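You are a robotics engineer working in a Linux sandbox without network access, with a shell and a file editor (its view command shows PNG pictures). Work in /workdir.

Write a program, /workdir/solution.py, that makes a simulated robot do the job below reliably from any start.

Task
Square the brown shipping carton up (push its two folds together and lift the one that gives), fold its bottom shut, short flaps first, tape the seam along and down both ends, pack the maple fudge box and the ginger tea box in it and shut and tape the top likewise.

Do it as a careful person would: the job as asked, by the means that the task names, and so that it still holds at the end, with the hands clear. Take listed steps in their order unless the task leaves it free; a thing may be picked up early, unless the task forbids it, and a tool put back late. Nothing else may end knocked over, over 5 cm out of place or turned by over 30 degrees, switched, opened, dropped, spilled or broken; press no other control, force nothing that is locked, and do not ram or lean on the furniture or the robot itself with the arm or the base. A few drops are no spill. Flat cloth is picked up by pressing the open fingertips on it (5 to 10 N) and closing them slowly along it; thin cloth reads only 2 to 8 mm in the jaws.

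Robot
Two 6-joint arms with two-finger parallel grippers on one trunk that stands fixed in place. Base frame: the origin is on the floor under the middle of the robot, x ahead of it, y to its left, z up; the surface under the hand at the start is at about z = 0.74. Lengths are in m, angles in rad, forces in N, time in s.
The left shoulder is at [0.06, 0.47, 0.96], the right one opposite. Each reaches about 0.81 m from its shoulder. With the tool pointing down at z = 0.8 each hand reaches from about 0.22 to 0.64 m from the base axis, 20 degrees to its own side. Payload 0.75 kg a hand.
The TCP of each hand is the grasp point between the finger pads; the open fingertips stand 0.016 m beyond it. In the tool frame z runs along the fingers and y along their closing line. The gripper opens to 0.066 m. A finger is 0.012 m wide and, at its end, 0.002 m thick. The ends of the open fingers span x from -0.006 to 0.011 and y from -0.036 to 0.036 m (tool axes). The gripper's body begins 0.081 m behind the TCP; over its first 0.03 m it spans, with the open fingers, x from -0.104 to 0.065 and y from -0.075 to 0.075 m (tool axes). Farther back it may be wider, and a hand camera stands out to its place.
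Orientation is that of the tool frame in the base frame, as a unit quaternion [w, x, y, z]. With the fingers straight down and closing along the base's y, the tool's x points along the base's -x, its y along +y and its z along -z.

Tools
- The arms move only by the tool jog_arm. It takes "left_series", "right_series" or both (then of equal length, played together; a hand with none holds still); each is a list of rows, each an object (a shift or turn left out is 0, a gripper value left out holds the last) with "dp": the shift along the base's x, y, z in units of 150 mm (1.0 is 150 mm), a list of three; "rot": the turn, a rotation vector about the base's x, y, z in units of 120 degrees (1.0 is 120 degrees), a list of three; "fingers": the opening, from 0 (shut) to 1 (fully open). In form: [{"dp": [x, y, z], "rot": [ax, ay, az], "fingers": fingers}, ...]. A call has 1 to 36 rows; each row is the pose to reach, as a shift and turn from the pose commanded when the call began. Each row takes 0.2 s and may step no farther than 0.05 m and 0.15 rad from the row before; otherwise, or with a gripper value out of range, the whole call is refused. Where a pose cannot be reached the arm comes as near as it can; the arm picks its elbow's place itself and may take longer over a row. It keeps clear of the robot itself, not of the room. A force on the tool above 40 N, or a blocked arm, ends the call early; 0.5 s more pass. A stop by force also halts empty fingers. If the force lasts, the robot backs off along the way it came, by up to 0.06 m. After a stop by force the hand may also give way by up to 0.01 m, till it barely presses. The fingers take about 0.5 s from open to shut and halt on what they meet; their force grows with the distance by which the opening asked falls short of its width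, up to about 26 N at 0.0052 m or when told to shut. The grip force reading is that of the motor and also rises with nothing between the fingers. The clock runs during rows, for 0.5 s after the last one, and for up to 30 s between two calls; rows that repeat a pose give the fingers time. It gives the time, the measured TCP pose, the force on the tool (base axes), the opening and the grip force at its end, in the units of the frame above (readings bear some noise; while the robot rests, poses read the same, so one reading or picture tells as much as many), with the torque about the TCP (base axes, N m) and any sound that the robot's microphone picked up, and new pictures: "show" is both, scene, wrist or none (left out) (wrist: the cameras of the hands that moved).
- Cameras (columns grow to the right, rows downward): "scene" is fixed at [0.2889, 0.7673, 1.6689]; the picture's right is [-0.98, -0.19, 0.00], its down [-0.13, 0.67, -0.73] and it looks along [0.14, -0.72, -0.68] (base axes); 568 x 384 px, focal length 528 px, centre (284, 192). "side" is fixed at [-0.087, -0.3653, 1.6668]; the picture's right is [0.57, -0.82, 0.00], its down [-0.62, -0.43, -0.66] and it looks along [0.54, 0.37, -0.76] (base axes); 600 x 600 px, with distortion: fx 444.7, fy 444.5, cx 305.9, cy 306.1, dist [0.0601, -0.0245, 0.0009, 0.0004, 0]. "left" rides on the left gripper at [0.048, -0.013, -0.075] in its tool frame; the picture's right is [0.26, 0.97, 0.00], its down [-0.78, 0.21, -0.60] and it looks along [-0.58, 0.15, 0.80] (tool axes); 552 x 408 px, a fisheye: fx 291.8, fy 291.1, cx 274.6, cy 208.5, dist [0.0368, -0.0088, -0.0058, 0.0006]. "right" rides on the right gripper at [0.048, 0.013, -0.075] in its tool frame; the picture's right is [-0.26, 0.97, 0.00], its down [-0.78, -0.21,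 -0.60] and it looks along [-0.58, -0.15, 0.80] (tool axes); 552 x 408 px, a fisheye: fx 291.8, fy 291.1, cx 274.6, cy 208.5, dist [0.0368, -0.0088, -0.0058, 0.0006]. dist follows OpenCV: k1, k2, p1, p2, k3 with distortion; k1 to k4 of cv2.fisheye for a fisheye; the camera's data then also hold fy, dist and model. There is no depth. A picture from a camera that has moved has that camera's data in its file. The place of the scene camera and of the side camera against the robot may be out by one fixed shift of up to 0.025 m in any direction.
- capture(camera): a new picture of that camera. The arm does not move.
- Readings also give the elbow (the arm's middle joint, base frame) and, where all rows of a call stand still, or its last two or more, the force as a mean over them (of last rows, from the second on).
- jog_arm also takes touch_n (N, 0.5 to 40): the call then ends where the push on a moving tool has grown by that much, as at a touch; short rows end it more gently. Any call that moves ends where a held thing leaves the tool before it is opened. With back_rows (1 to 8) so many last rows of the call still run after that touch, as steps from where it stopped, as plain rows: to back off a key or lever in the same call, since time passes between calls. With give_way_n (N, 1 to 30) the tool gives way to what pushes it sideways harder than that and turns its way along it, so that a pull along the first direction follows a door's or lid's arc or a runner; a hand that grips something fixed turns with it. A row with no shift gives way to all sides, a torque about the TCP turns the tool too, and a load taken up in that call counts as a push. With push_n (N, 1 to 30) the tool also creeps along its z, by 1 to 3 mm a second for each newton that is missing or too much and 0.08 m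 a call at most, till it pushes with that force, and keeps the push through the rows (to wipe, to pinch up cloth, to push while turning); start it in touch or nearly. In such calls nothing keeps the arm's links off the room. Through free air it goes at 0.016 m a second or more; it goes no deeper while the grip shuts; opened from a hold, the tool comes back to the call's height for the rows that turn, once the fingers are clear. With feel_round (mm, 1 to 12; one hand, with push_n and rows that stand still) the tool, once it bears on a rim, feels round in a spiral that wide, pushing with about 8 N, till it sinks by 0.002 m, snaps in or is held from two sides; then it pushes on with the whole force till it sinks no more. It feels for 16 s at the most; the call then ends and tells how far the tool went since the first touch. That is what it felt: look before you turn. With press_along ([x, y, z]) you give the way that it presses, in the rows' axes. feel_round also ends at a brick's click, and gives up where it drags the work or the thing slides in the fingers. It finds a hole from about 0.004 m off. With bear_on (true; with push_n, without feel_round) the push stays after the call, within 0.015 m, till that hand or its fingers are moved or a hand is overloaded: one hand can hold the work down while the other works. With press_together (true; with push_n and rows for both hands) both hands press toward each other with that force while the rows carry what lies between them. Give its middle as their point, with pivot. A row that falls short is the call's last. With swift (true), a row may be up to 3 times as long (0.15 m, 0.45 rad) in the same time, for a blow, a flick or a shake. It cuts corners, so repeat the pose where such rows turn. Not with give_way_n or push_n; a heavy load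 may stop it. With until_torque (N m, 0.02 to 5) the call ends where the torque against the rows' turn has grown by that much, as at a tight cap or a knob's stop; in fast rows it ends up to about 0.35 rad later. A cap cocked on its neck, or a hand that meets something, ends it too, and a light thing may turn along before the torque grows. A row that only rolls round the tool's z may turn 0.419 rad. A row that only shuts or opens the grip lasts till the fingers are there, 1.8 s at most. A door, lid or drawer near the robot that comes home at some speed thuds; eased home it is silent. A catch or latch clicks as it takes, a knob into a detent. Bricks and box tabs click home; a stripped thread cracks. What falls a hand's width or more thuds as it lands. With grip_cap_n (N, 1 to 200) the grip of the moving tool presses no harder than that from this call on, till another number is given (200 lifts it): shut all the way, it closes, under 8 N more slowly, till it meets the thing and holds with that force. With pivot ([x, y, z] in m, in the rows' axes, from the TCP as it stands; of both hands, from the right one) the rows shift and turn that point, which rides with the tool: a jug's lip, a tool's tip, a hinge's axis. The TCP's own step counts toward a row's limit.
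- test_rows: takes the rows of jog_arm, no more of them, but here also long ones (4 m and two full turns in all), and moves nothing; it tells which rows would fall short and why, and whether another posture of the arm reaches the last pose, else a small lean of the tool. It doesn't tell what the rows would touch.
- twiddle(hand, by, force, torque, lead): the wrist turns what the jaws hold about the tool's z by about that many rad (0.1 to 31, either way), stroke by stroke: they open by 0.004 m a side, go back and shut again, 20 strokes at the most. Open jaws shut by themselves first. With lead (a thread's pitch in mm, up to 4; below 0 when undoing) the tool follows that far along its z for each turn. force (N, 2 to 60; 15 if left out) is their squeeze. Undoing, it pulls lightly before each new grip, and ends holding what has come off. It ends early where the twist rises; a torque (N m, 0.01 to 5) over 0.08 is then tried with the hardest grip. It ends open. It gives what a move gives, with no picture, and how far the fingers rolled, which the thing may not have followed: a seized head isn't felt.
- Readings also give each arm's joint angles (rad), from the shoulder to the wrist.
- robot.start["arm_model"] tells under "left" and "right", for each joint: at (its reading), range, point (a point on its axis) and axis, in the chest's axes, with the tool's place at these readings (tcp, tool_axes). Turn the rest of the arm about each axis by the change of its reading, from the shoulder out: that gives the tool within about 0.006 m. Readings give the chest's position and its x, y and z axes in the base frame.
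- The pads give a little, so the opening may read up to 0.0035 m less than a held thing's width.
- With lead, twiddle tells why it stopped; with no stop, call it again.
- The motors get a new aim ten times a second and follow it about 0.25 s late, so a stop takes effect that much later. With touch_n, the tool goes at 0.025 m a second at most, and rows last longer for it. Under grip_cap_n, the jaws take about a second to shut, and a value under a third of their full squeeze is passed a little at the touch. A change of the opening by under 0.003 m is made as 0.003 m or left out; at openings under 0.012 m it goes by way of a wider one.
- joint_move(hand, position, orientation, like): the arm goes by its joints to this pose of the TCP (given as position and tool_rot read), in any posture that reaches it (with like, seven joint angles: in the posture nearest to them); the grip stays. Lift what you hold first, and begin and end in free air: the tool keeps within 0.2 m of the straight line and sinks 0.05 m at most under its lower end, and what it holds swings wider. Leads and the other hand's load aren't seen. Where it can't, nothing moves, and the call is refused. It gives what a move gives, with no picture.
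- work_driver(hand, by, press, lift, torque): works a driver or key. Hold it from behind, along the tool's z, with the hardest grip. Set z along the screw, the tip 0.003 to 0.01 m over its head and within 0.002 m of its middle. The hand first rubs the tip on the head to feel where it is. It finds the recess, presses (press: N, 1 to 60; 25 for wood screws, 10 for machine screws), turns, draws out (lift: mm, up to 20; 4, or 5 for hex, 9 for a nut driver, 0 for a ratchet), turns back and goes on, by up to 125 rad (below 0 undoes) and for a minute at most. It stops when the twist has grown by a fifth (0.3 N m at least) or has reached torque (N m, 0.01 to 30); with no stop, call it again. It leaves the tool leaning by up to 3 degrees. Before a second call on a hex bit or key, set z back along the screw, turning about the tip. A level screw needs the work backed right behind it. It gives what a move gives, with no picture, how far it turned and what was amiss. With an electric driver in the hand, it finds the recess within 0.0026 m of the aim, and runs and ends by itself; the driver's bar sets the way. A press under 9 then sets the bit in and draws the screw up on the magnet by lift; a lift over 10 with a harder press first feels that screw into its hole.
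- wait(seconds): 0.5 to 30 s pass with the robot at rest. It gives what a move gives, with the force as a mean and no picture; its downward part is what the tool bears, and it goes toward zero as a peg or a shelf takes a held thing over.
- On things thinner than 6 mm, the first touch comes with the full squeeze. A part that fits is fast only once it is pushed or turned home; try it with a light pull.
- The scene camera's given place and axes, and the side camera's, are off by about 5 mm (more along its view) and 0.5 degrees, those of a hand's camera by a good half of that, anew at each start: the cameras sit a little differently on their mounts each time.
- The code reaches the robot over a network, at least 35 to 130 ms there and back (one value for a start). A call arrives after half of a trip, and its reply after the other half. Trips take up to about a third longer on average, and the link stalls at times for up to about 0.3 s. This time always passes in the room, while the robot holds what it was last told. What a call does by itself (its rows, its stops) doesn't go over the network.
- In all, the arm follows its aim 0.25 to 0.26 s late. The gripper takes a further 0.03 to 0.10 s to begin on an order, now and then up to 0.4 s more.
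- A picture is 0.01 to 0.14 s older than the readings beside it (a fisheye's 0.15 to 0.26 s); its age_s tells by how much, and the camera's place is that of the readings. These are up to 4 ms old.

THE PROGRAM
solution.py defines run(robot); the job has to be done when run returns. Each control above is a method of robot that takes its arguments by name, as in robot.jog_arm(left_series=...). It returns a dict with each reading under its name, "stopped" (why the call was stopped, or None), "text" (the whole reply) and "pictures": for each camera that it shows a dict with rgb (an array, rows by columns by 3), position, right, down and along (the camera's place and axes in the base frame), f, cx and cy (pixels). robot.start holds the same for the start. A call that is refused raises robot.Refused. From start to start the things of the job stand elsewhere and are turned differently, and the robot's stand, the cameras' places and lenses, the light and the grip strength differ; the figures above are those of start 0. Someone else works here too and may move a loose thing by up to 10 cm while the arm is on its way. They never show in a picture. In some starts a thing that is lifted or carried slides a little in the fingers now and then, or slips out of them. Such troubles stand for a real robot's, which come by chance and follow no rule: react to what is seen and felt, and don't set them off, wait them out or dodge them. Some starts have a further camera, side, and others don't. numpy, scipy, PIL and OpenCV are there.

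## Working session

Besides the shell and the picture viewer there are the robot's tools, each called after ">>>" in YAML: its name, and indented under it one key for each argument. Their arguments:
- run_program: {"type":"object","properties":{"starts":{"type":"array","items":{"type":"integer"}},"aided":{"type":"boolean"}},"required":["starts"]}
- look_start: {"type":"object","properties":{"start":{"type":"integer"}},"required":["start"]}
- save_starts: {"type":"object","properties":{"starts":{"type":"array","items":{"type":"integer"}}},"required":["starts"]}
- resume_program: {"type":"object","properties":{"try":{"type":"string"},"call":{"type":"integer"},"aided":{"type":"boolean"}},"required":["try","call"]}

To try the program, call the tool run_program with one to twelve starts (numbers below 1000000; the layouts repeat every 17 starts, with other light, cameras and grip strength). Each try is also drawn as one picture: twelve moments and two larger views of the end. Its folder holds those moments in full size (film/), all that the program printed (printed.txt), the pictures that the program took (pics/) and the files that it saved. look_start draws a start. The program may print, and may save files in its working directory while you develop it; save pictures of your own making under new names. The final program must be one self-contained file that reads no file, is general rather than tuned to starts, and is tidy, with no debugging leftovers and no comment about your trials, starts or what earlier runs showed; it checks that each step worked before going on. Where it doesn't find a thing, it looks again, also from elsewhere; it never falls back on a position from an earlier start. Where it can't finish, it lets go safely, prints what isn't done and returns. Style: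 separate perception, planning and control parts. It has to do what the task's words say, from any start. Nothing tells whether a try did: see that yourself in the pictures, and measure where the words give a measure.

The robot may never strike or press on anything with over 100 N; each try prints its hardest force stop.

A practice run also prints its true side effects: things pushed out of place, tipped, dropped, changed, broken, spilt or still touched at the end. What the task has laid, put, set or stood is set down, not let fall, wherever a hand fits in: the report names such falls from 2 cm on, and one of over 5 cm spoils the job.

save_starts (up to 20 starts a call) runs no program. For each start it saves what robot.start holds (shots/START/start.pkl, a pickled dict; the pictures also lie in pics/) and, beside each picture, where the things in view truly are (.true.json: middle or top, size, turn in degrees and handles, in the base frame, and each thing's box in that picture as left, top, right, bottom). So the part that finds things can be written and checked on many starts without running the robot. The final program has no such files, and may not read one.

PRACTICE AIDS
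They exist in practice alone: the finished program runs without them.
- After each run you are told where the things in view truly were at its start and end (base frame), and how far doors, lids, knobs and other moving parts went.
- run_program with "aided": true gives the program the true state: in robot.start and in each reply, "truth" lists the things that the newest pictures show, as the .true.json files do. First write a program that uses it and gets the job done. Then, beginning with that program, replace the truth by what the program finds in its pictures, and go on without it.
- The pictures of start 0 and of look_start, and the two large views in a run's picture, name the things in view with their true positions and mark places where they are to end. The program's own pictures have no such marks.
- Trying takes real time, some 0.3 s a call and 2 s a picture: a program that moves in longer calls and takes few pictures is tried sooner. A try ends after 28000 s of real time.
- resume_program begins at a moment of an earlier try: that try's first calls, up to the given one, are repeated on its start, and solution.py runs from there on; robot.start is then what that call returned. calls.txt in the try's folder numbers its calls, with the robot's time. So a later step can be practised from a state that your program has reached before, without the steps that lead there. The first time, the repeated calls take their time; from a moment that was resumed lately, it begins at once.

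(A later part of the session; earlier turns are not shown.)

View /workdir/v/a.png

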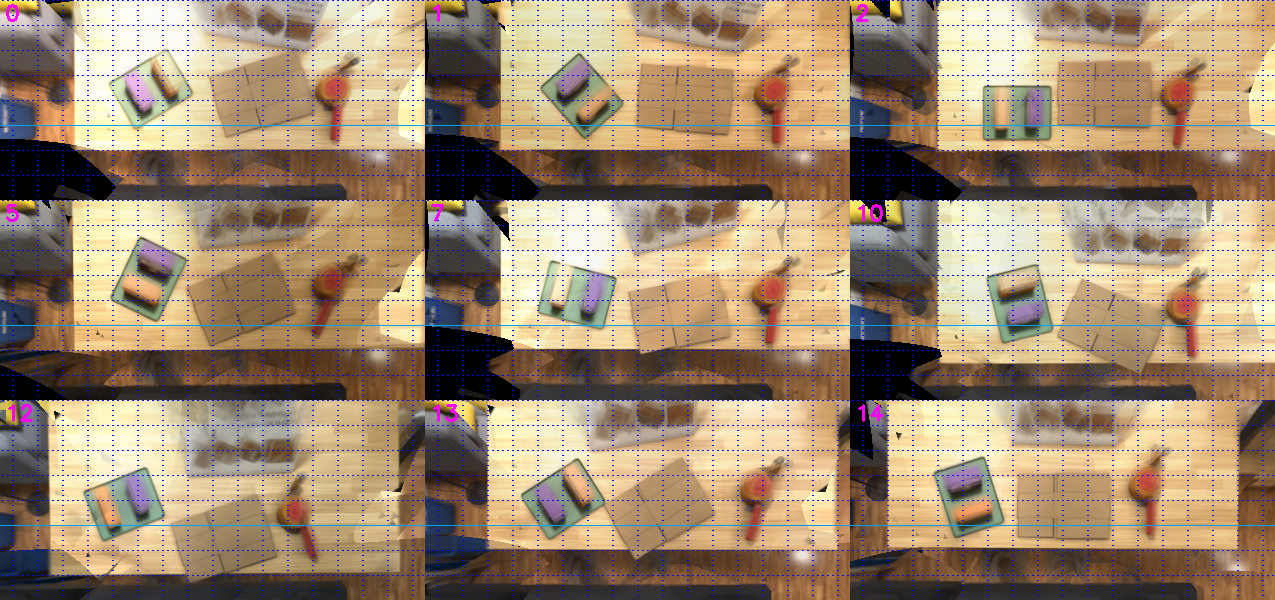

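```bash
cd /workdir; wc src/*.py; cat src/d_plan.py
```

```text
   210    908   6711 src/a_geo.py
   320   1940  16152 src/b_see.py
   216   1575  11222 src/c_things.py
   518   3366  27671 src/d_plan.py
   234   1122  10032 src/e_ctl.py
   528   2421  25987 src/f_job.py
   130    579   8217 src/z_dev.py
  2156  11911 105992 total


# =====================================================================================
# Planning: each plan is a dict of legs, in the order in which they are followed
# =====================================================================================

Leg = namedtuple('Leg', 'left right step turn settle', defaults=((), (), 0.026, 0.1, 0))


def tip_at(point, R, grip=None, load=None, x=TIP[0], y=0.0):
    """The pose that puts a point of the fingers' ends on `point`."""
    return Way(point - R @ vec(x, y, TIP[2]), R, grip, load)


def carried(way, start, goal, t=1.0):
    """The pose of a hand that has gone along with a thing a share t of the way between two places."""
    place = start.toward(goal, t)
    return way._replace(p=place.world(start.local(way.p)), R=place.R @ start.R.T @ way.R)


def carrying(way, start, goal):
    return [carried(way, start, goal, t) for t in np.linspace(0, 1, 7)]


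def facing(place, yaw):
    """The same place of a thing that looks alike after half a turn, with its yaw nearest to this one."""
    return place._replace(yaw=yaw + wrap(place.yaw - yaw, 180))


def raised(hand, way):
    """The pose lifted above everything on the table."""
    wrist = way.backed(HAND).p - SHOULDER[hand]
    lifted = np.r_[wrist[:2] * min(1, 0.51 / norm(wrist[:2])), max(wrist[2], 0.27)]
    return way.shifted(lifted - wrist).loaded()


def within_reach(hand, way):
    """The pose with the wrist leant toward the shoulder as far as it takes to reach it."""
    axis = unit(np.cross(way.p - SHOULDER[hand], Z))
    leant = [way.turned(way.p, axis, lean) for lean in range(0, 46, 3)]
    return next((way for way in leant if reach(hand, way) < 0.58), leant[-1])


def viewpoint(hand, target, swing, radius, height, roll=0):
    """A pose that shows the target between the open fingers; the wrist is placed about the shoulder."""
    wrist = np.r_[(SHOULDER[hand] + radius * heading(swing))[:2], height]
    sight = unit(target - wrist)
    R = frame(sight, np.cross(heading(swing + 90), sight)) @ rot_z(rad(roll)) @ rot_y(rad(15))
    way = Way(wrist + HAND * R[:, 2], R, 1, ZERO)
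    if inverse(hand, way)[4] > Q_MAX[4] - 0.15 and radius > 0.25:
        return viewpoint(hand, target, swing, radius - 0.02, height, roll)
    return way


def side_view(hand, target, variant=0):
    swing, radius, height = ((12, 0.33, 1.29), (20, 0.45, 1.25), (35, 0.28, 1.33))[variant]
    return viewpoint(hand, target, swing if hand == 'right' else -swing - 18, radius + 0.04 * (hand == 'left'), height)


def top_view(hand, target, variant=0):
    to_target = (target - SHOULDER[hand])[:2]
    swing, back, roll = ((0, 0, 0), (10, 0.08, 45), (-10, 0.08, -45))[variant]
    return viewpoint(hand, target, azimuth(to_target) + swing, np.clip(norm(to_target), 0.33, 0.5) - back, 1.25, roll)


def lid_view(carton, height):
    return viewpoint('right', carton.at(0.02, 0, height + LID), 33, 0.42, height + 1.16)


def end_views(carton, height):
    """Poses from which the left hand sees the near end wall and the right hand the far one."""
    return dict(left=viewpoint('left', carton.at(-END, 0, height), -76, 0.4, height + 1.1),
                right=viewpoint('right', carton.at(END, 0, height), 18, 0.55, 1.15, 170))


def calibration_views(hand, target):
    swing = azimuth(target - SHOULDER[hand])
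    return [viewpoint(hand, target, swing + aside, *rest) for aside, *rest in
            ((0, 0.5, 1.23, 0), (-20, 0.42, 1.22, 80), (0, 0.33, 1.33, 150), (0, 0.25, 1.18, 0), (20, 0.42, 1.22, -80))]


def plan_stroke(hand, touch, load, shift):
    """Bring the fingertips against a thing, which bears on them with the load, and move on with it."""
    def leg(*ways, **pace):
        return Leg(**{hand: [within_reach(hand, way) for way in ways]}, **pace)

    end = touch.shifted(shift)
    return dict(hover=leg(touch.shifted(0.04 * unit(load) + 0.03 * Z), settle=1),
                push=leg(touch.shifted(0.015 * unit(load)), touch, touch.loaded(load), end.loaded(load), step=0.008),
                leave=leg(end, end.backed(0.06), step=0.015))


def tray_half_width(tray):
    """How far the tray extends from its middle along the base's y."""
    return abs(tray.R[1]) @ TRAY.blocks[0].half


def plan_tray_slide(tray, goal):
    """Pinch the rim where the line of travel leaves the tray on its left, and slide it over the table."""
    line = unit((goal.p - tray.p) * np.sign(goal.y - tray.y) + 0.05 * Y)

    def on_rim(out, distance):
        along = np.cross(Z, out)
        aside = np.clip(distance * (line @ along) / max(line @ out, 0.1), -0.06, 0.06)
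        way = tip_at(tray.p + distance * out + aside * along + 0.004 * Z, frame(between(80, -out, -Z), along), 0.4, ZERO)
        return line @ out - 40 * max(0, reach('left', way) - 0.57), way

    sides = (tray.u, 0.103), (-tray.u, 0.103), (tray.v, 0.133), (-tray.v, 0.133)
    pinch = max((on_rim(*side) for side in sides), key=lambda option: option[0])[1]
    slide = carrying(pinch.opened(0), tray, goal)
    return dict(hover=Leg([pinch.shifted(0.07 * Z).opened(1)], settle=1),
                touch=Leg([pinch, pinch.loaded(2.5 * Z)], step=0.012),
                pinch=Leg([pinch] * 2 + [pinch.opened(0)] * 4),
                slide=Leg(slide, step=0.01),
                leave=Leg([slide[-1].opened(0.4)] * 3 + [slide[-1].opened(0.4).shifted(0.1 * Z)], step=0.015))


def plan_drag(flat, goal):
    """Press on the flat carton and slide it; it takes both hands to turn it."""
    def press(hand, x, y, pitch):
        inward = heading(-100 if hand == 'left' else 90)
        R = frame(between(pitch, inward, -Z), inward)
        return [tip_at(flat.toward(goal, t).at(x, y, 0.011), R, 0.3, ZERO, x=0) for t in np.linspace(0, 1, 7)]

    paths = dict(left=press('left', -0.15, np.clip(0.4 - flat.at(-0.15, 0)[0], -0.04, 0.04), 68),
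                 right=press('right', 0.06, 0.02, 75))
    if max(reach('left', way) for way in paths['left']) > 0.59:
        goal = goal._replace(yaw=flat.yaw, y=goal.y + 0.02)
        paths = dict(right=press('right', *0.08 * unit(flat.local(goal.p))[:2], 70))

    def leg(stage, **pace):
        return Leg(**{hand: stage(path) for hand, path in paths.items()}, **pace)

    return dict(hover=leg(lambda path: [path[0].shifted(0.06 * Z).opened(1)], settle=1),
                press=leg(lambda path: [path[0], path[0].loaded(4 * Z)], step=0.008),
                slide=leg(lambda path: [way.loaded(4 * Z + 2.5 * unit(path[0].p - path[-1].p)) for way in path],
                          step=0.008, turn=0.04),
                leave=leg(lambda path: [path[-1], path[-1].shifted(0.06 * Z)], step=0.015))


def plan_square(flat):
    """The left hand backs one fold while the right pushes the other, lifts it and bends it past square."""
    u = flat.u
    left_fold, hinge = flat.at(-0.185, 0), flat.at(0.035, 0, BOARD)

    def left(push, z, bearing=0):
        R = frame(between(44, u, -Z), -flat.v)
        return tip_at(left_fold + push * u + z * Z, R, 0, bearing * Z, y=0.0025 * np.sign(R[2, 1]))

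    def right(angle, radius, push=0.0, bearing=0):
        R = frame(between(50, -u, -Z), -flat.v)
        point = hinge + radius * between(angle, u, Z) - push * u
        return tip_at(point, R, 0.15, bearing * Z, y=0.0075 * np.sign(R[2, 1]))

    def lift(*stages):
        return Leg([left(push / 5, 0.001, 1) for _, push in stages],
                   [right(angle, 0.15 - angle * 7e-5, push) for angle, push in stages], step=0.005)

    return dict(hover=Leg([left(-0.015, 0.05)], [right(18, 0.173)]),
                lower=Leg([left(-0.012, 0.012)], [right(6, 0.163)], step=0.012, settle=2),
                touch=Leg([left(-0.012, 0.001, 1.5), left(0, 0.001, 1.5)],
                          [right(1.6, 0.162, 0, 1.5), right(1.9, 0.15, 0.004, 1.5)], step=0.003),
                push=lift((3, 0.03), (5, 0.045), (10, 0.045), (20, 0.036)),
                lift=lift((33, 0.02), (45, 0.02), (58, 0.012), (70, 0.012), (86, 0.01), (98, 0.01)),
                ease=Leg([left(-0.015, 0.004)], [right(108, 0.141, 0.006)], step=0.004),
                clear=Leg([left(-0.05, 0.02), left(-0.16, 0.15)], step=0.015),
                bend=Leg(right=[right(angle, 0.146, 0.003) for angle in (118, 128) + (136,) * 40], step=0.006),
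                leave=Leg(right=[right(*stage) for stage in ((125, 0.149), (110, 0.15), (95, 0.152), (80, 0.158),
                                                             (70, 0.2))], step=0.008))


def plan_stand(flat, angle, goal):
    """Pinch the upper bottom flap, tip the tube up clear of the table and stand it on its top flaps."""
    tube, shear = flat.moved(END - 0.185, 0), 2 * SIDE * np.cos(rad(angle))
    middle = tube.at(shear / 2, 0, SIDE + BOARD / 2)
    grasp = Way(tube.at(shear + 0.05, -SIDE_RIM - 0.06, 2 * SIDE * np.sin(rad(angle)) + BOARD / 2),
                frame(between(20, tube.v, -tube.u), tube.u), 0)
    slanted = grasp.turned(grasp.p, -tube.u, 15).opened(0.7)

    def tipped(t, clearance):
        rise = (SIDE + BOARD / 2) * (np.cos(rad(90 * t)) - 1) + ON_FLAPS * np.sin(rad(90 * t)) + clearance
        return carried(grasp.turned(middle, -tube.u, 90 * t).shifted(rise * Z), tube, goal, t)

    return dict(hover=Leg(right=[slanted.backed(0.06)], settle=2),
                pinch=Leg(right=[slanted] + [slanted.opened(0)] * 4, step=0.01),
                tip=Leg(right=[tipped(t, min(0.02, 0.04 * t)) for t in np.linspace(1 / 6, 1, 9)], step=0.01),
                land=Leg(right=[tipped(1, 0.02)] * 2 + [tipped(1, -0.002)], step=0.006),
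                leave=Leg(right=[tipped(1, z).opened(0.5) for z in (0, 0, 0, 0.055)], step=0.015))


def flap_push(carton, height, wall, angle, radius, aside, torque, R, grip=0, finger=0.0):
    """A fingertip on the outer face of a flap at that angle, bearing the crease's torque."""
    out, distance, rim, _ = WALLS[wall]
    out = carton.R @ out
    normal = between(angle - 90, Z, -out)
    point = carton.at(0, 0, height + rim) + distance * out + radius * between(angle, Z, -out) + 0.002 * normal
    corner = np.tanh(5 * normal @ R)
    return tip_at(point + aside, R, grip, normal * torque / radius,
                  x=TIP[0] - 0.005 * corner[0], y=finger - 0.002 * corner[1])


def plan_short_flaps(carton, height):
    """Fold both short flaps at once and in one line, as an open tube shears easily.

    Each hand straddles its flap and pushes with a pad; the open right hand then holds both down."""
    u, v = carton.u, carton.v
    holding = frame(between(75, -u, -Z), -v)
    outer = 0.034 * np.sign(holding[:, 1] @ u)

    def push(wall, angle, creep, *hand):
        torque = np.interp(angle, (0, 15, 90), (0, 0.18, 0.18))
        return flap_push(carton, height, wall, angle, 0.058 + creep * max(angle, 0) / 90, 0.012 * v, torque, *hand)

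    def left(angle):
        R = frame(between(45, between(25, u, v), -Z), -between(115, u, v))
        grip = np.interp(angle, (60, 88), (0.7, 0))
        return push(0, angle, -0.017, R, grip, -0.035 * grip * np.sign(R[2, 1]))

    def right(angle):
        return push(1, angle, 0.008, holding, 1, outer)

    hold = tip_at(carton.at(0.0156, 0.018, height + 0.0288), holding, 1, 3.5 * Z - u, y=outer)
    sweep = (-20, 0, 15, 30, 45, 60, 69, 78, 88)
    return dict(hover=Leg([left(-28).shifted(0.05 * Z)], [right(-28).shifted(0.05 * Z)], settle=1),
                lower=Leg([left(-22)], [right(-22)], step=0.015, settle=1),
                fold=Leg([left(a) for a in sweep], [right(a) for a in sweep], step=0.007),
                hold=Leg([left(93)], [hold], step=0.004, settle=1),
                clear=Leg([left(93).shifted(d).loaded() for d in (0.02 * Z - 0.01 * u, 0.11 * Z - 0.03 * u)], step=0.015),
                leave=Leg(right=[hold.shifted(d).loaded() for d in (0.03 * Z, 0.13 * Z + 0.035 * u)], step=0.015))


def plan_first_long_flap(carton, height, rest, goal):
    """Pinch the end of the long flap that rests at the given angle, fold it, and slide the carton by it."""
    hinge = carton.at(-0.094, -SIDE, height + SIDE_RIM)

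    def at(angle, grip=0):
        return Way(hinge + 0.058 * Z, frame(between(25, carton.u, -Z), -Z), grip, ZERO).turned(hinge, -carton.u, angle)

    released = carried(at(45, 0.3), carton, goal)
    return dict(hover=Leg([at(rest, 0.7).backed(0.06)], settle=1),
                pinch=Leg([at(rest, 0.7)] + [at(rest)] * 4, step=0.012),
                fold=Leg([at(angle) for angle in np.linspace(rest, 80, 7)], step=0.007),
                ease=Leg([at(65), at(55)]),
                slide=Leg(carrying(at(55), carton, goal), step=0.01),
                leave=Leg([released.opened(0)] + [released] * 3 + [released.backed(0.06)], step=0.01))


def long_flap_sweep(carton, height, wall, rest, aside, R):
    """The stages of a fingertip that folds a long flap flat and holds it so, to set its crease."""
    def at(angle):
        return flap_push(carton, height, wall, angle, 0.058, aside, np.interp(angle - rest, (0, 50), (0, 0.5)), R)

    start, back = at(rest - 20), at(35).loaded()
    return dict(hover=[start.shifted(0.05 * Z)], lower=[start],
                fold=[at(angle) for angle in np.linspace(rest, 90, 7)] + [at(90)] * 25,
                leave=[at(65).loaded(), back, back.shifted(0.06 * Z)])


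SWEEP_PACE = dict(hover={}, lower=dict(step=0.015, settle=1), fold=dict(step=0.007), leave=dict(step=0.015))


def plan_second_long_flap(carton, height):
    right = long_flap_sweep(carton, height, 3, 0, -0.01 * carton.u, frame(between(50, -carton.u, -Z), -carton.v))
    return {stage: Leg(right=right[stage], **pace) for stage, pace in SWEEP_PACE.items()}


def plan_crease(carton, height, rest):
    """Press both long flaps flat at once, each hand from its own side."""
    left, right = (long_flap_sweep(carton, height, wall, rest, ZERO, frame(between(42, inward, -Z), -carton.u))
                   for wall, inward in ((3, -carton.v), (2, carton.v)))
    return {stage: Leg(left[stage], right[stage], **pace) for stage, pace in SWEEP_PACE.items()}


# The tape gun and the tool that holds it, in the gun's own axes about its middle.
GUN_WEIGHT, GUN_HALF_WIDTH = 4.5, 0.029
GUN_MASS_CENTRE, ROLLER = vec(0.02, -0.005, 0), vec(0.137, -0.051, 0)
GUN_GRASP = Way(vec(-0.055, -0.017, 0.004), frame(-Z, -X))


def gun_pose(grasp, roller, travel, lean, force=ZERO, pry=0):
    """The hand's pose for a place of the roller, the handle leaning along the travel.

    The jaws alone cannot press the roller sideways; twisted by `pry` they act as a spring that does."""
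    x, y = -between(lean, Z, travel), -between(lean, travel, -Z)
    G = np.c_[x, y, np.cross(x, y)]
    weight = -GUN_WEIGHT * Z
    torque = np.cross(G @ (ROLLER - grasp.p), force) + np.cross(G @ (GUN_MASS_CENTRE - grasp.p), weight)
    return Way(roller + G @ (grasp.p - ROLLER), G @ grasp.R @ rot_z(rad(pry)), 0, np.r_[force + weight, torque])


def gun_grip(gun, grasp=GUN_GRASP):
    """The hand on the handle of the gun that lies on its side."""
    return Way(gun.world(grasp.p + GUN_HALF_WIDTH * Z), gun.R @ grasp.R, 0, ZERO)


def gun_lift(gun, grasp):
    """The slide to where the wrist has room, then the roll over the gun's lower edge until it hangs."""
    free = Place(min(gun.x, 0.46), np.clip(gun.y, -0.53, -0.42), np.clip(gun.yaw, -25, -3))
    rolled = [gun_grip(free, grasp).turned(free.at(0, -0.05), free.u, angle).shifted(z * Z).loaded(-weight * Z)
              for angle, z, weight in ((0, 0, 0), (20, 0, 2), (40, 0, 2), (62, 0.002, 2.5), (70, 0.03, 4), (85, 0.08, 5))]
    hanging = gun_pose(grasp, free.p + (0.03, 0.05, 0.11), -free.u, 20)
    return carrying(gun_grip(gun, grasp), gun, free), rolled + [hanging]


def plan_take_gun(gun):
    slide, lift = gun_lift(gun, GUN_GRASP)
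    return dict(hover=Leg(right=[slide[0].opened(0.8).shifted(0.06 * Z)], settle=2),
                grasp=Leg(right=[slide[0].opened(0.8)] + slide[:1] * 5, step=0.012),
                slide=Leg(right=slide, step=0.012),
                lift=Leg(right=lift[:-1], step=0.012, turn=0.07),
                hang=Leg(right=lift[-1:]))


def plan_return_gun(gun, grasp):
    slide, lift = gun_lift(gun, grasp)
    return dict(bring=Leg(right=lift[:-3:-1]),
                lay=Leg(right=lift[-3::-1], step=0.01, turn=0.07),
                slide=Leg(right=slide[::-1], step=0.012),
                leave=Leg(right=[slide[0].opened(0.8).shifted(z * Z) for z in (0, 0, 0, 0, 0.12)], step=0.02))


def plan_topple_gun(gun):
    """Push a gun that stands on edge over onto its plate."""
    touch = tip_at(gun.at(0, -0.024, 0.085), frame(between(70, gun.v, -Z), -Z), 0.6, ZERO)
    return plan_stroke('right', touch, -2 * gun.v, 0.06 * gun.v)


def plan_draw_gun(gun):
    """Press on the roll of a gun that lies too far off to be grasped, and draw it nearer."""
    out = unit((gun.p - SHOULDER['right']) * (1, 1, 0))
    touch = within_reach('right', Way(gun.at(0.03, 0, 0.069), frame(-Z, out), 0.5, ZERO))
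    return plan_stroke('right', touch, 8 * Z, -0.2 * out)


def plan_slide_gun(gun, shape, goal):
    """Slide a gun that lies astray to the goal, and turn it there as far as the wrist goes."""
    there = goal._replace(yaw=gun.yaw)
    goal = there.moved(0, 0, np.clip(wrap(goal.yaw - gun.yaw), -125, 125))

    def path(grip):
        ways = carrying(grip, gun, there) + carrying(carried(grip, gun, there), there, goal)
        return [within_reach('right', way) for way in ways]

    handle = gun.at(-0.068, *shape.blocks[0].centre[1:]) + 0.004 * Z
    paths = [path(Way(handle, frame(-Z, along), 0, ZERO)) for along in (gun.u, -gun.u)]
    slide = max(paths, key=lambda ways: posture('right', ways, 0)[1])
    return dict(hover=Leg(right=[slide[0].opened(1).backed(0.06)], settle=2),
                grasp=Leg(right=[slide[0].opened(1)] + slide[:1] * 5, step=0.012),
                slide=Leg(right=slide, step=0.012),
                leave=Leg(right=[slide[-1].opened(0.8).shifted(z * Z) for z in (0, 0, 0, 0, 0.12)], step=0.02))


def plan_flip_gun(gun):
    """Raise an upturned gun by its butt until it hangs, turn it round and lay it on its other side."""
    grasp, nose = Way(gun.at(-0.134, 0.017, 0.024), frame(between(50, gun.u, -Z), -Z), 0, ZERO), gun.at(0.15, 0, 0.003)

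    def pose(angle, roll):
        way = grasp.turned(nose, gun.v, angle).shifted(np.interp(angle, (55, 70), (0, 0.03)) * Z)
        way = way.turned(way.p, gun.v, -min(angle, 50)).loaded(-np.interp(angle, (0, 10, 55, 70), (0, 2, 2, 4.5)) * Z)
        return way.turned(way.p, way.R[:, 2], roll)

    arc, laid = range(0, 91, 10), pose(1, 180).opened(0.8)
    return dict(hover=Leg(right=[grasp.opened(1).backed(0.06)], settle=2),
                grasp=Leg(right=[grasp.opened(1)] + [grasp] * 5, step=0.012),
                lift=Leg(right=[pose(angle, 0) for angle in arc], step=0.014),
                turn=Leg(right=[pose(90, 90), pose(90, 180)]),
                lay=Leg(right=[pose(angle, 180) for angle in arc[:0:-1]] + [laid.opened(0)], step=0.012),
                leave=Leg(right=[laid] * 4 + [laid.backed(0.06)], step=0.02))


def plan_close_seam(carton, height):
    """The open left hand wedges both long flaps down at the seam's near end."""
    R = frame(between(50, carton.u, -Z), -Z)

    def press(z, grip, force):
        return tip_at(carton.at(-0.075, 0, height + LID + z), R, grip, force * Z, x=0.005)

    down = press(0.001, 0.45, 13)
    return dict(hover=Leg([press(0.07, 1, 0)], settle=1),
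                press=Leg([press(0.045, 1, 0), press(0.02, 1, 8), press(0.008, 0.8, 11), down], step=0.006),
                leave=Leg([down.shifted(d).loaded() for d in (ZERO, 0.04 * Z, 0.04 * Z, 0.05 * Z + 0.2 * carton.v)],
                          step=0.015))


def plan_steady(carton, height):
    """The left hand holds the carton down beside the taped seam."""
    R = frame(between(45, between(20, -carton.v, carton.u), -Z), Z)
    touch = tip_at(carton.at(0.03, 0.04, height + LID), R, 1, ZERO, x=-0.002)
    return dict(hover=Leg([touch.shifted(0.05 * Z + 0.12 * carton.v), touch.shifted(0.05 * Z),
                           touch.shifted(0.015 * Z)], settle=1),
                press=Leg([touch, touch.loaded(10 * Z)], step=0.004),
                leave=Leg([touch, touch.shifted(0.05 * Z), touch.shifted(0.05 * Z + 0.1 * carton.v)]))


def plan_tape(carton, height, grasp):
    """Roll one strip up the far wall, along the seam toward the robot and down the near wall."""
    d = -carton.u
    wedge = plan_close_seam(carton, height)['press'].left[-1]
    steady = plan_steady(carton, height)['press'].left[-1]

    def roller(x, z, lean, force=ZERO, pry=0):
        return gun_pose(grasp, carton.at(END + 0.002 - x, 0, height + LID + z), d, lean, force, pry)

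    def leg(*right, left=(), step=0.004, turn=0.05, settle=0):
        return Leg(left, right, step, turn, settle)

    far, far_pry, near, near_pry, tail = 13, 20, 61, -18, -0.047
    return dict(
        bring=leg(roller(-0.03, 0.05, far).shifted(-0.2 * Y), step=0.026, turn=0.1),
        behind=leg(roller(-0.026, 0.04, far + 5), roller(-0.023, tail, far), step=0.015, settle=2),
        far_press=leg(roller(-0.012, tail, far, -3 * d), roller(-0.012, tail, far, -6 * d, far_pry),
                      left=[wedge, wedge.loaded(13 * Z + 3 * d)], step=0.003),
        far_wall=leg(roller(-0.012, -0.007, far, -6 * d, far_pry)),
        far_ease=leg(roller(-0.012, -0.007, far, -2.5 * d), left=[wedge]),
        far_edge=leg(roller(-0.012, 0.027, far, -1.5 * d), roller(0.016, 0.025, far), roller(0.016, 0.012, far, 6 * Z),
                     roller(0.03, 0.012, 10, 7 * Z)),
        first_half=leg(roller(0.1, 0.012, 3, 7 * Z), step=0.005),
        second_half=leg(roller(0.18, 0.012, 25, 7 * Z), roller(0.21, 0.012, 40, 7 * Z), step=0.008, turn=0.1),
        near_edge=leg(roller(0.222, 0.012, 42, 7 * Z), roller(0.24, 0.012, 45, 6 * Z),
                      roller(0.25, -0.002, 52, Z), roller(0.243, -0.015, near, d), turn=0.1),
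        near_press=leg(roller(0.24, -0.015, near, 2 * d), roller(0.24, -0.015, near, 6 * d, near_pry),
                       left=[steady.loaded(10 * Z - 2 * d)]),
        near_wall=leg(roller(0.24, tail, near, 6 * d, near_pry)),
        near_ease=leg(roller(0.243, tail + 0.003, near - 5), left=[steady]),
        tear=leg(roller(0.26, -0.05, 25), roller(0.29, -0.05, 10), roller(0.29, 0.06, 10), step=0.015, turn=0.1),
        leave=leg(roller(0.1, 0.07, 10).shifted(-0.3 * Y), step=0.02))


def plan_turn_over(carton, goal):
    """Squeeze the long walls between both open hands, lift, roll half a turn and set the carton down."""
    start, top, end = carton.at(0, 0, ON_FLAPS + 0.002), carton.at(0, 0, 0.21), goal.at(0, 0, ON_BOTTOM - 0.002)

    def hand(side, middle, roll, pitch=0, gap=0.0, force=7):
        out = side * carton.v
        R = rot(side * carton.u * rad(pitch)) @ rot(-carton.v * rad(roll)) @ frame(-out, Z)
        return tip_at(middle + (SIDE + BOARD / 2 + gap) * out, R, 1, force * out, x=TIP[0] - pitch / 4000)

    def leg(*stages, **pace):
        return Leg([hand(1, *stage) for stage in stages], [hand(-1, *stage) for stage in stages], **pace)

    return dict(hover=leg((start, 0, 0, 0.04, 0), settle=2),
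                squeeze=leg((start, 0, 0, 0, 0), (start, 0), step=0.006),
                lift=leg((start + 0.03 * Z, 0), (top, 0), step=0.01),
                roll=leg((top, 90), (top, 180)),
                lower=leg((end + 0.06 * Z, 180), step=0.01),
                land=leg((end - 0.002 * Z, 180, 20), (end, 180, 20, 0, 0), step=0.005),
                leave=leg((end, 180, 20, 0.02, 0), (end + 0.18 * Z, 180, 30, 0.04, 0), step=0.02))


def plan_swing(carton, height, goal):
    """Pinch the upright long flap on the right and slide the carton round."""
    pinch = Way(carton.at(0, -SIDE, height + 0.12), frame(-Z, -carton.u), 0)
    slide = carrying(pinch, carton, goal)
    return dict(hover=Leg(right=[pinch.opened(0.6).shifted(0.05 * Z)], settle=1),
                pinch=Leg(right=[pinch.opened(0.6)] + [pinch] * 4, step=0.012),
                slide=Leg(right=slide, step=0.012),
                leave=Leg(right=[slide[-1].opened(0.5).shifted(z * Z) for z in (0, 0, 0, 0.05)], step=0.012))


def plan_push_aside(carton, distance):
    """Push the packed carton to the right, low on its wall, with both fingertips."""
    touch = tip_at(carton.at(0, SIDE + BOARD / 2, 0.04), frame(between(40, -carton.v, -Z), -Z), 1, ZERO, x=-0.001)
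    return plan_stroke('left', touch, 2 * carton.v, -distance * carton.v)


def plan_right_box(box, shape):
    """Press a toppled box near the top edge on its own y side, and draw it up over the edge below."""
    _, wide, high = 2 * shape.blocks[0].half
    out, pivot = box.v, box.at(0, wide / 2, 0.003)

    def at(tilt, lean, press=0, pull=0):
        point = pivot + high * between(tilt, Z, out) - 0.011 * between(tilt, out, -Z)
        R = within_reach('left', tip_at(point, frame(-between(lean, Z, out), out))).R
        return tip_at(point, R, 0.7, press * Z - pull * out, x=0)

    free = within_reach('left', at(80, 30).shifted(0.02 * out + 0.015 * Z))
    return dict(hover=Leg([at(0, -8).opened(1).shifted(0.05 * Z)], settle=2),
                press=Leg([at(0, -8), at(0, -8, 6)], step=0.008),
                tip=Leg([at(0, -8, 6, 2.5), at(12, -3, 6, 1), at(25, 8, 5), at(40, 20, 3.5, -1), at(55, 28, 2.5, -1),
                         at(70, 30), free], step=0.002, turn=0.04),
                leave=Leg([within_reach('left', free.shifted(0.08 * Z))], step=0.015))


def righting_place(box, tray, other):
    """The toppled box's place with its y axis toward the side that has more room."""
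    def room(place):
        landing = np.array([place.at(x, 0.085) for x in (-0.06, 0, 0.06)])
        off_other = (abs(other.local(landing))[:, :2] - (0.068, 0.026)).max(1).min()
        inside_rim = (TRAY.blocks[0].half - abs(tray.local(landing)))[:, :2].min()
        return 2 * min(off_other, 0.06) + min(inside_rim, 0)

    return max(box, box.moved(0, 0, 180), key=room)


def plan_pack(box, shape, carton, side):
    """Take a box by its top and stand it beside a long wall, the hand leaning away from that wall's flap."""
    box, tall = facing(box, -45), 2 * shape.blocks[0].half[2]
    grasp = Way(box.at(0, 0, tall + 0.008), frame(-Z, -box.u), 0)
    floor = carton.at(0, side * 0.032, 2 * BOARD)
    stood = Way(floor + (tall + 0.004) * Z, frame(-Z, -carton.u), 0)
    stood = stood.turned(floor - side * 0.025 * carton.v, side * carton.u, 10)
    over = stood.turned(stood.p, -carton.v, 20).shifted(0.23 * Z - 0.01 * carton.u)
    released = stood.shifted(0.002 * Z).opened((2 * shape.blocks[0].half[1] + 0.008) / OPENING)
    return dict(hover=Leg([grasp.opened(1).shifted(0.05 * Z)], settle=2),
                lower=Leg([grasp.opened(1)], step=0.012, settle=1),
                grasp=Leg([grasp] * 7),
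                lift=Leg([grasp.shifted(0.015 * Z)] * 2, step=0.008),
                carry=Leg([grasp.shifted(0.09 * Z), within_reach('left', grasp.shifted(0.225 * Z)), over], step=0.024),
                enter=Leg([stood.turned(stood.p, -carton.v, 12).shifted(0.1 * Z)], step=0.018, settle=1),
                stand=Leg([stood.shifted(0.002 * Z)], step=0.008),
                leave=Leg([released] * 4 + [within_reach('left', released.shifted(0.135 * Z))], step=0.015))


def plan_put_back(plan, pose):
    """The leg that takes a box from this pose back to where the packing plan found it."""
    grasp, above = plan['grasp'].left[0], plan['carry'].left[1]
    clear = within_reach('left', pose.shifted((above.p - pose.p) * Z))
    return Leg([clear, above, grasp.shifted(0.09 * Z), grasp], step=0.012)
```

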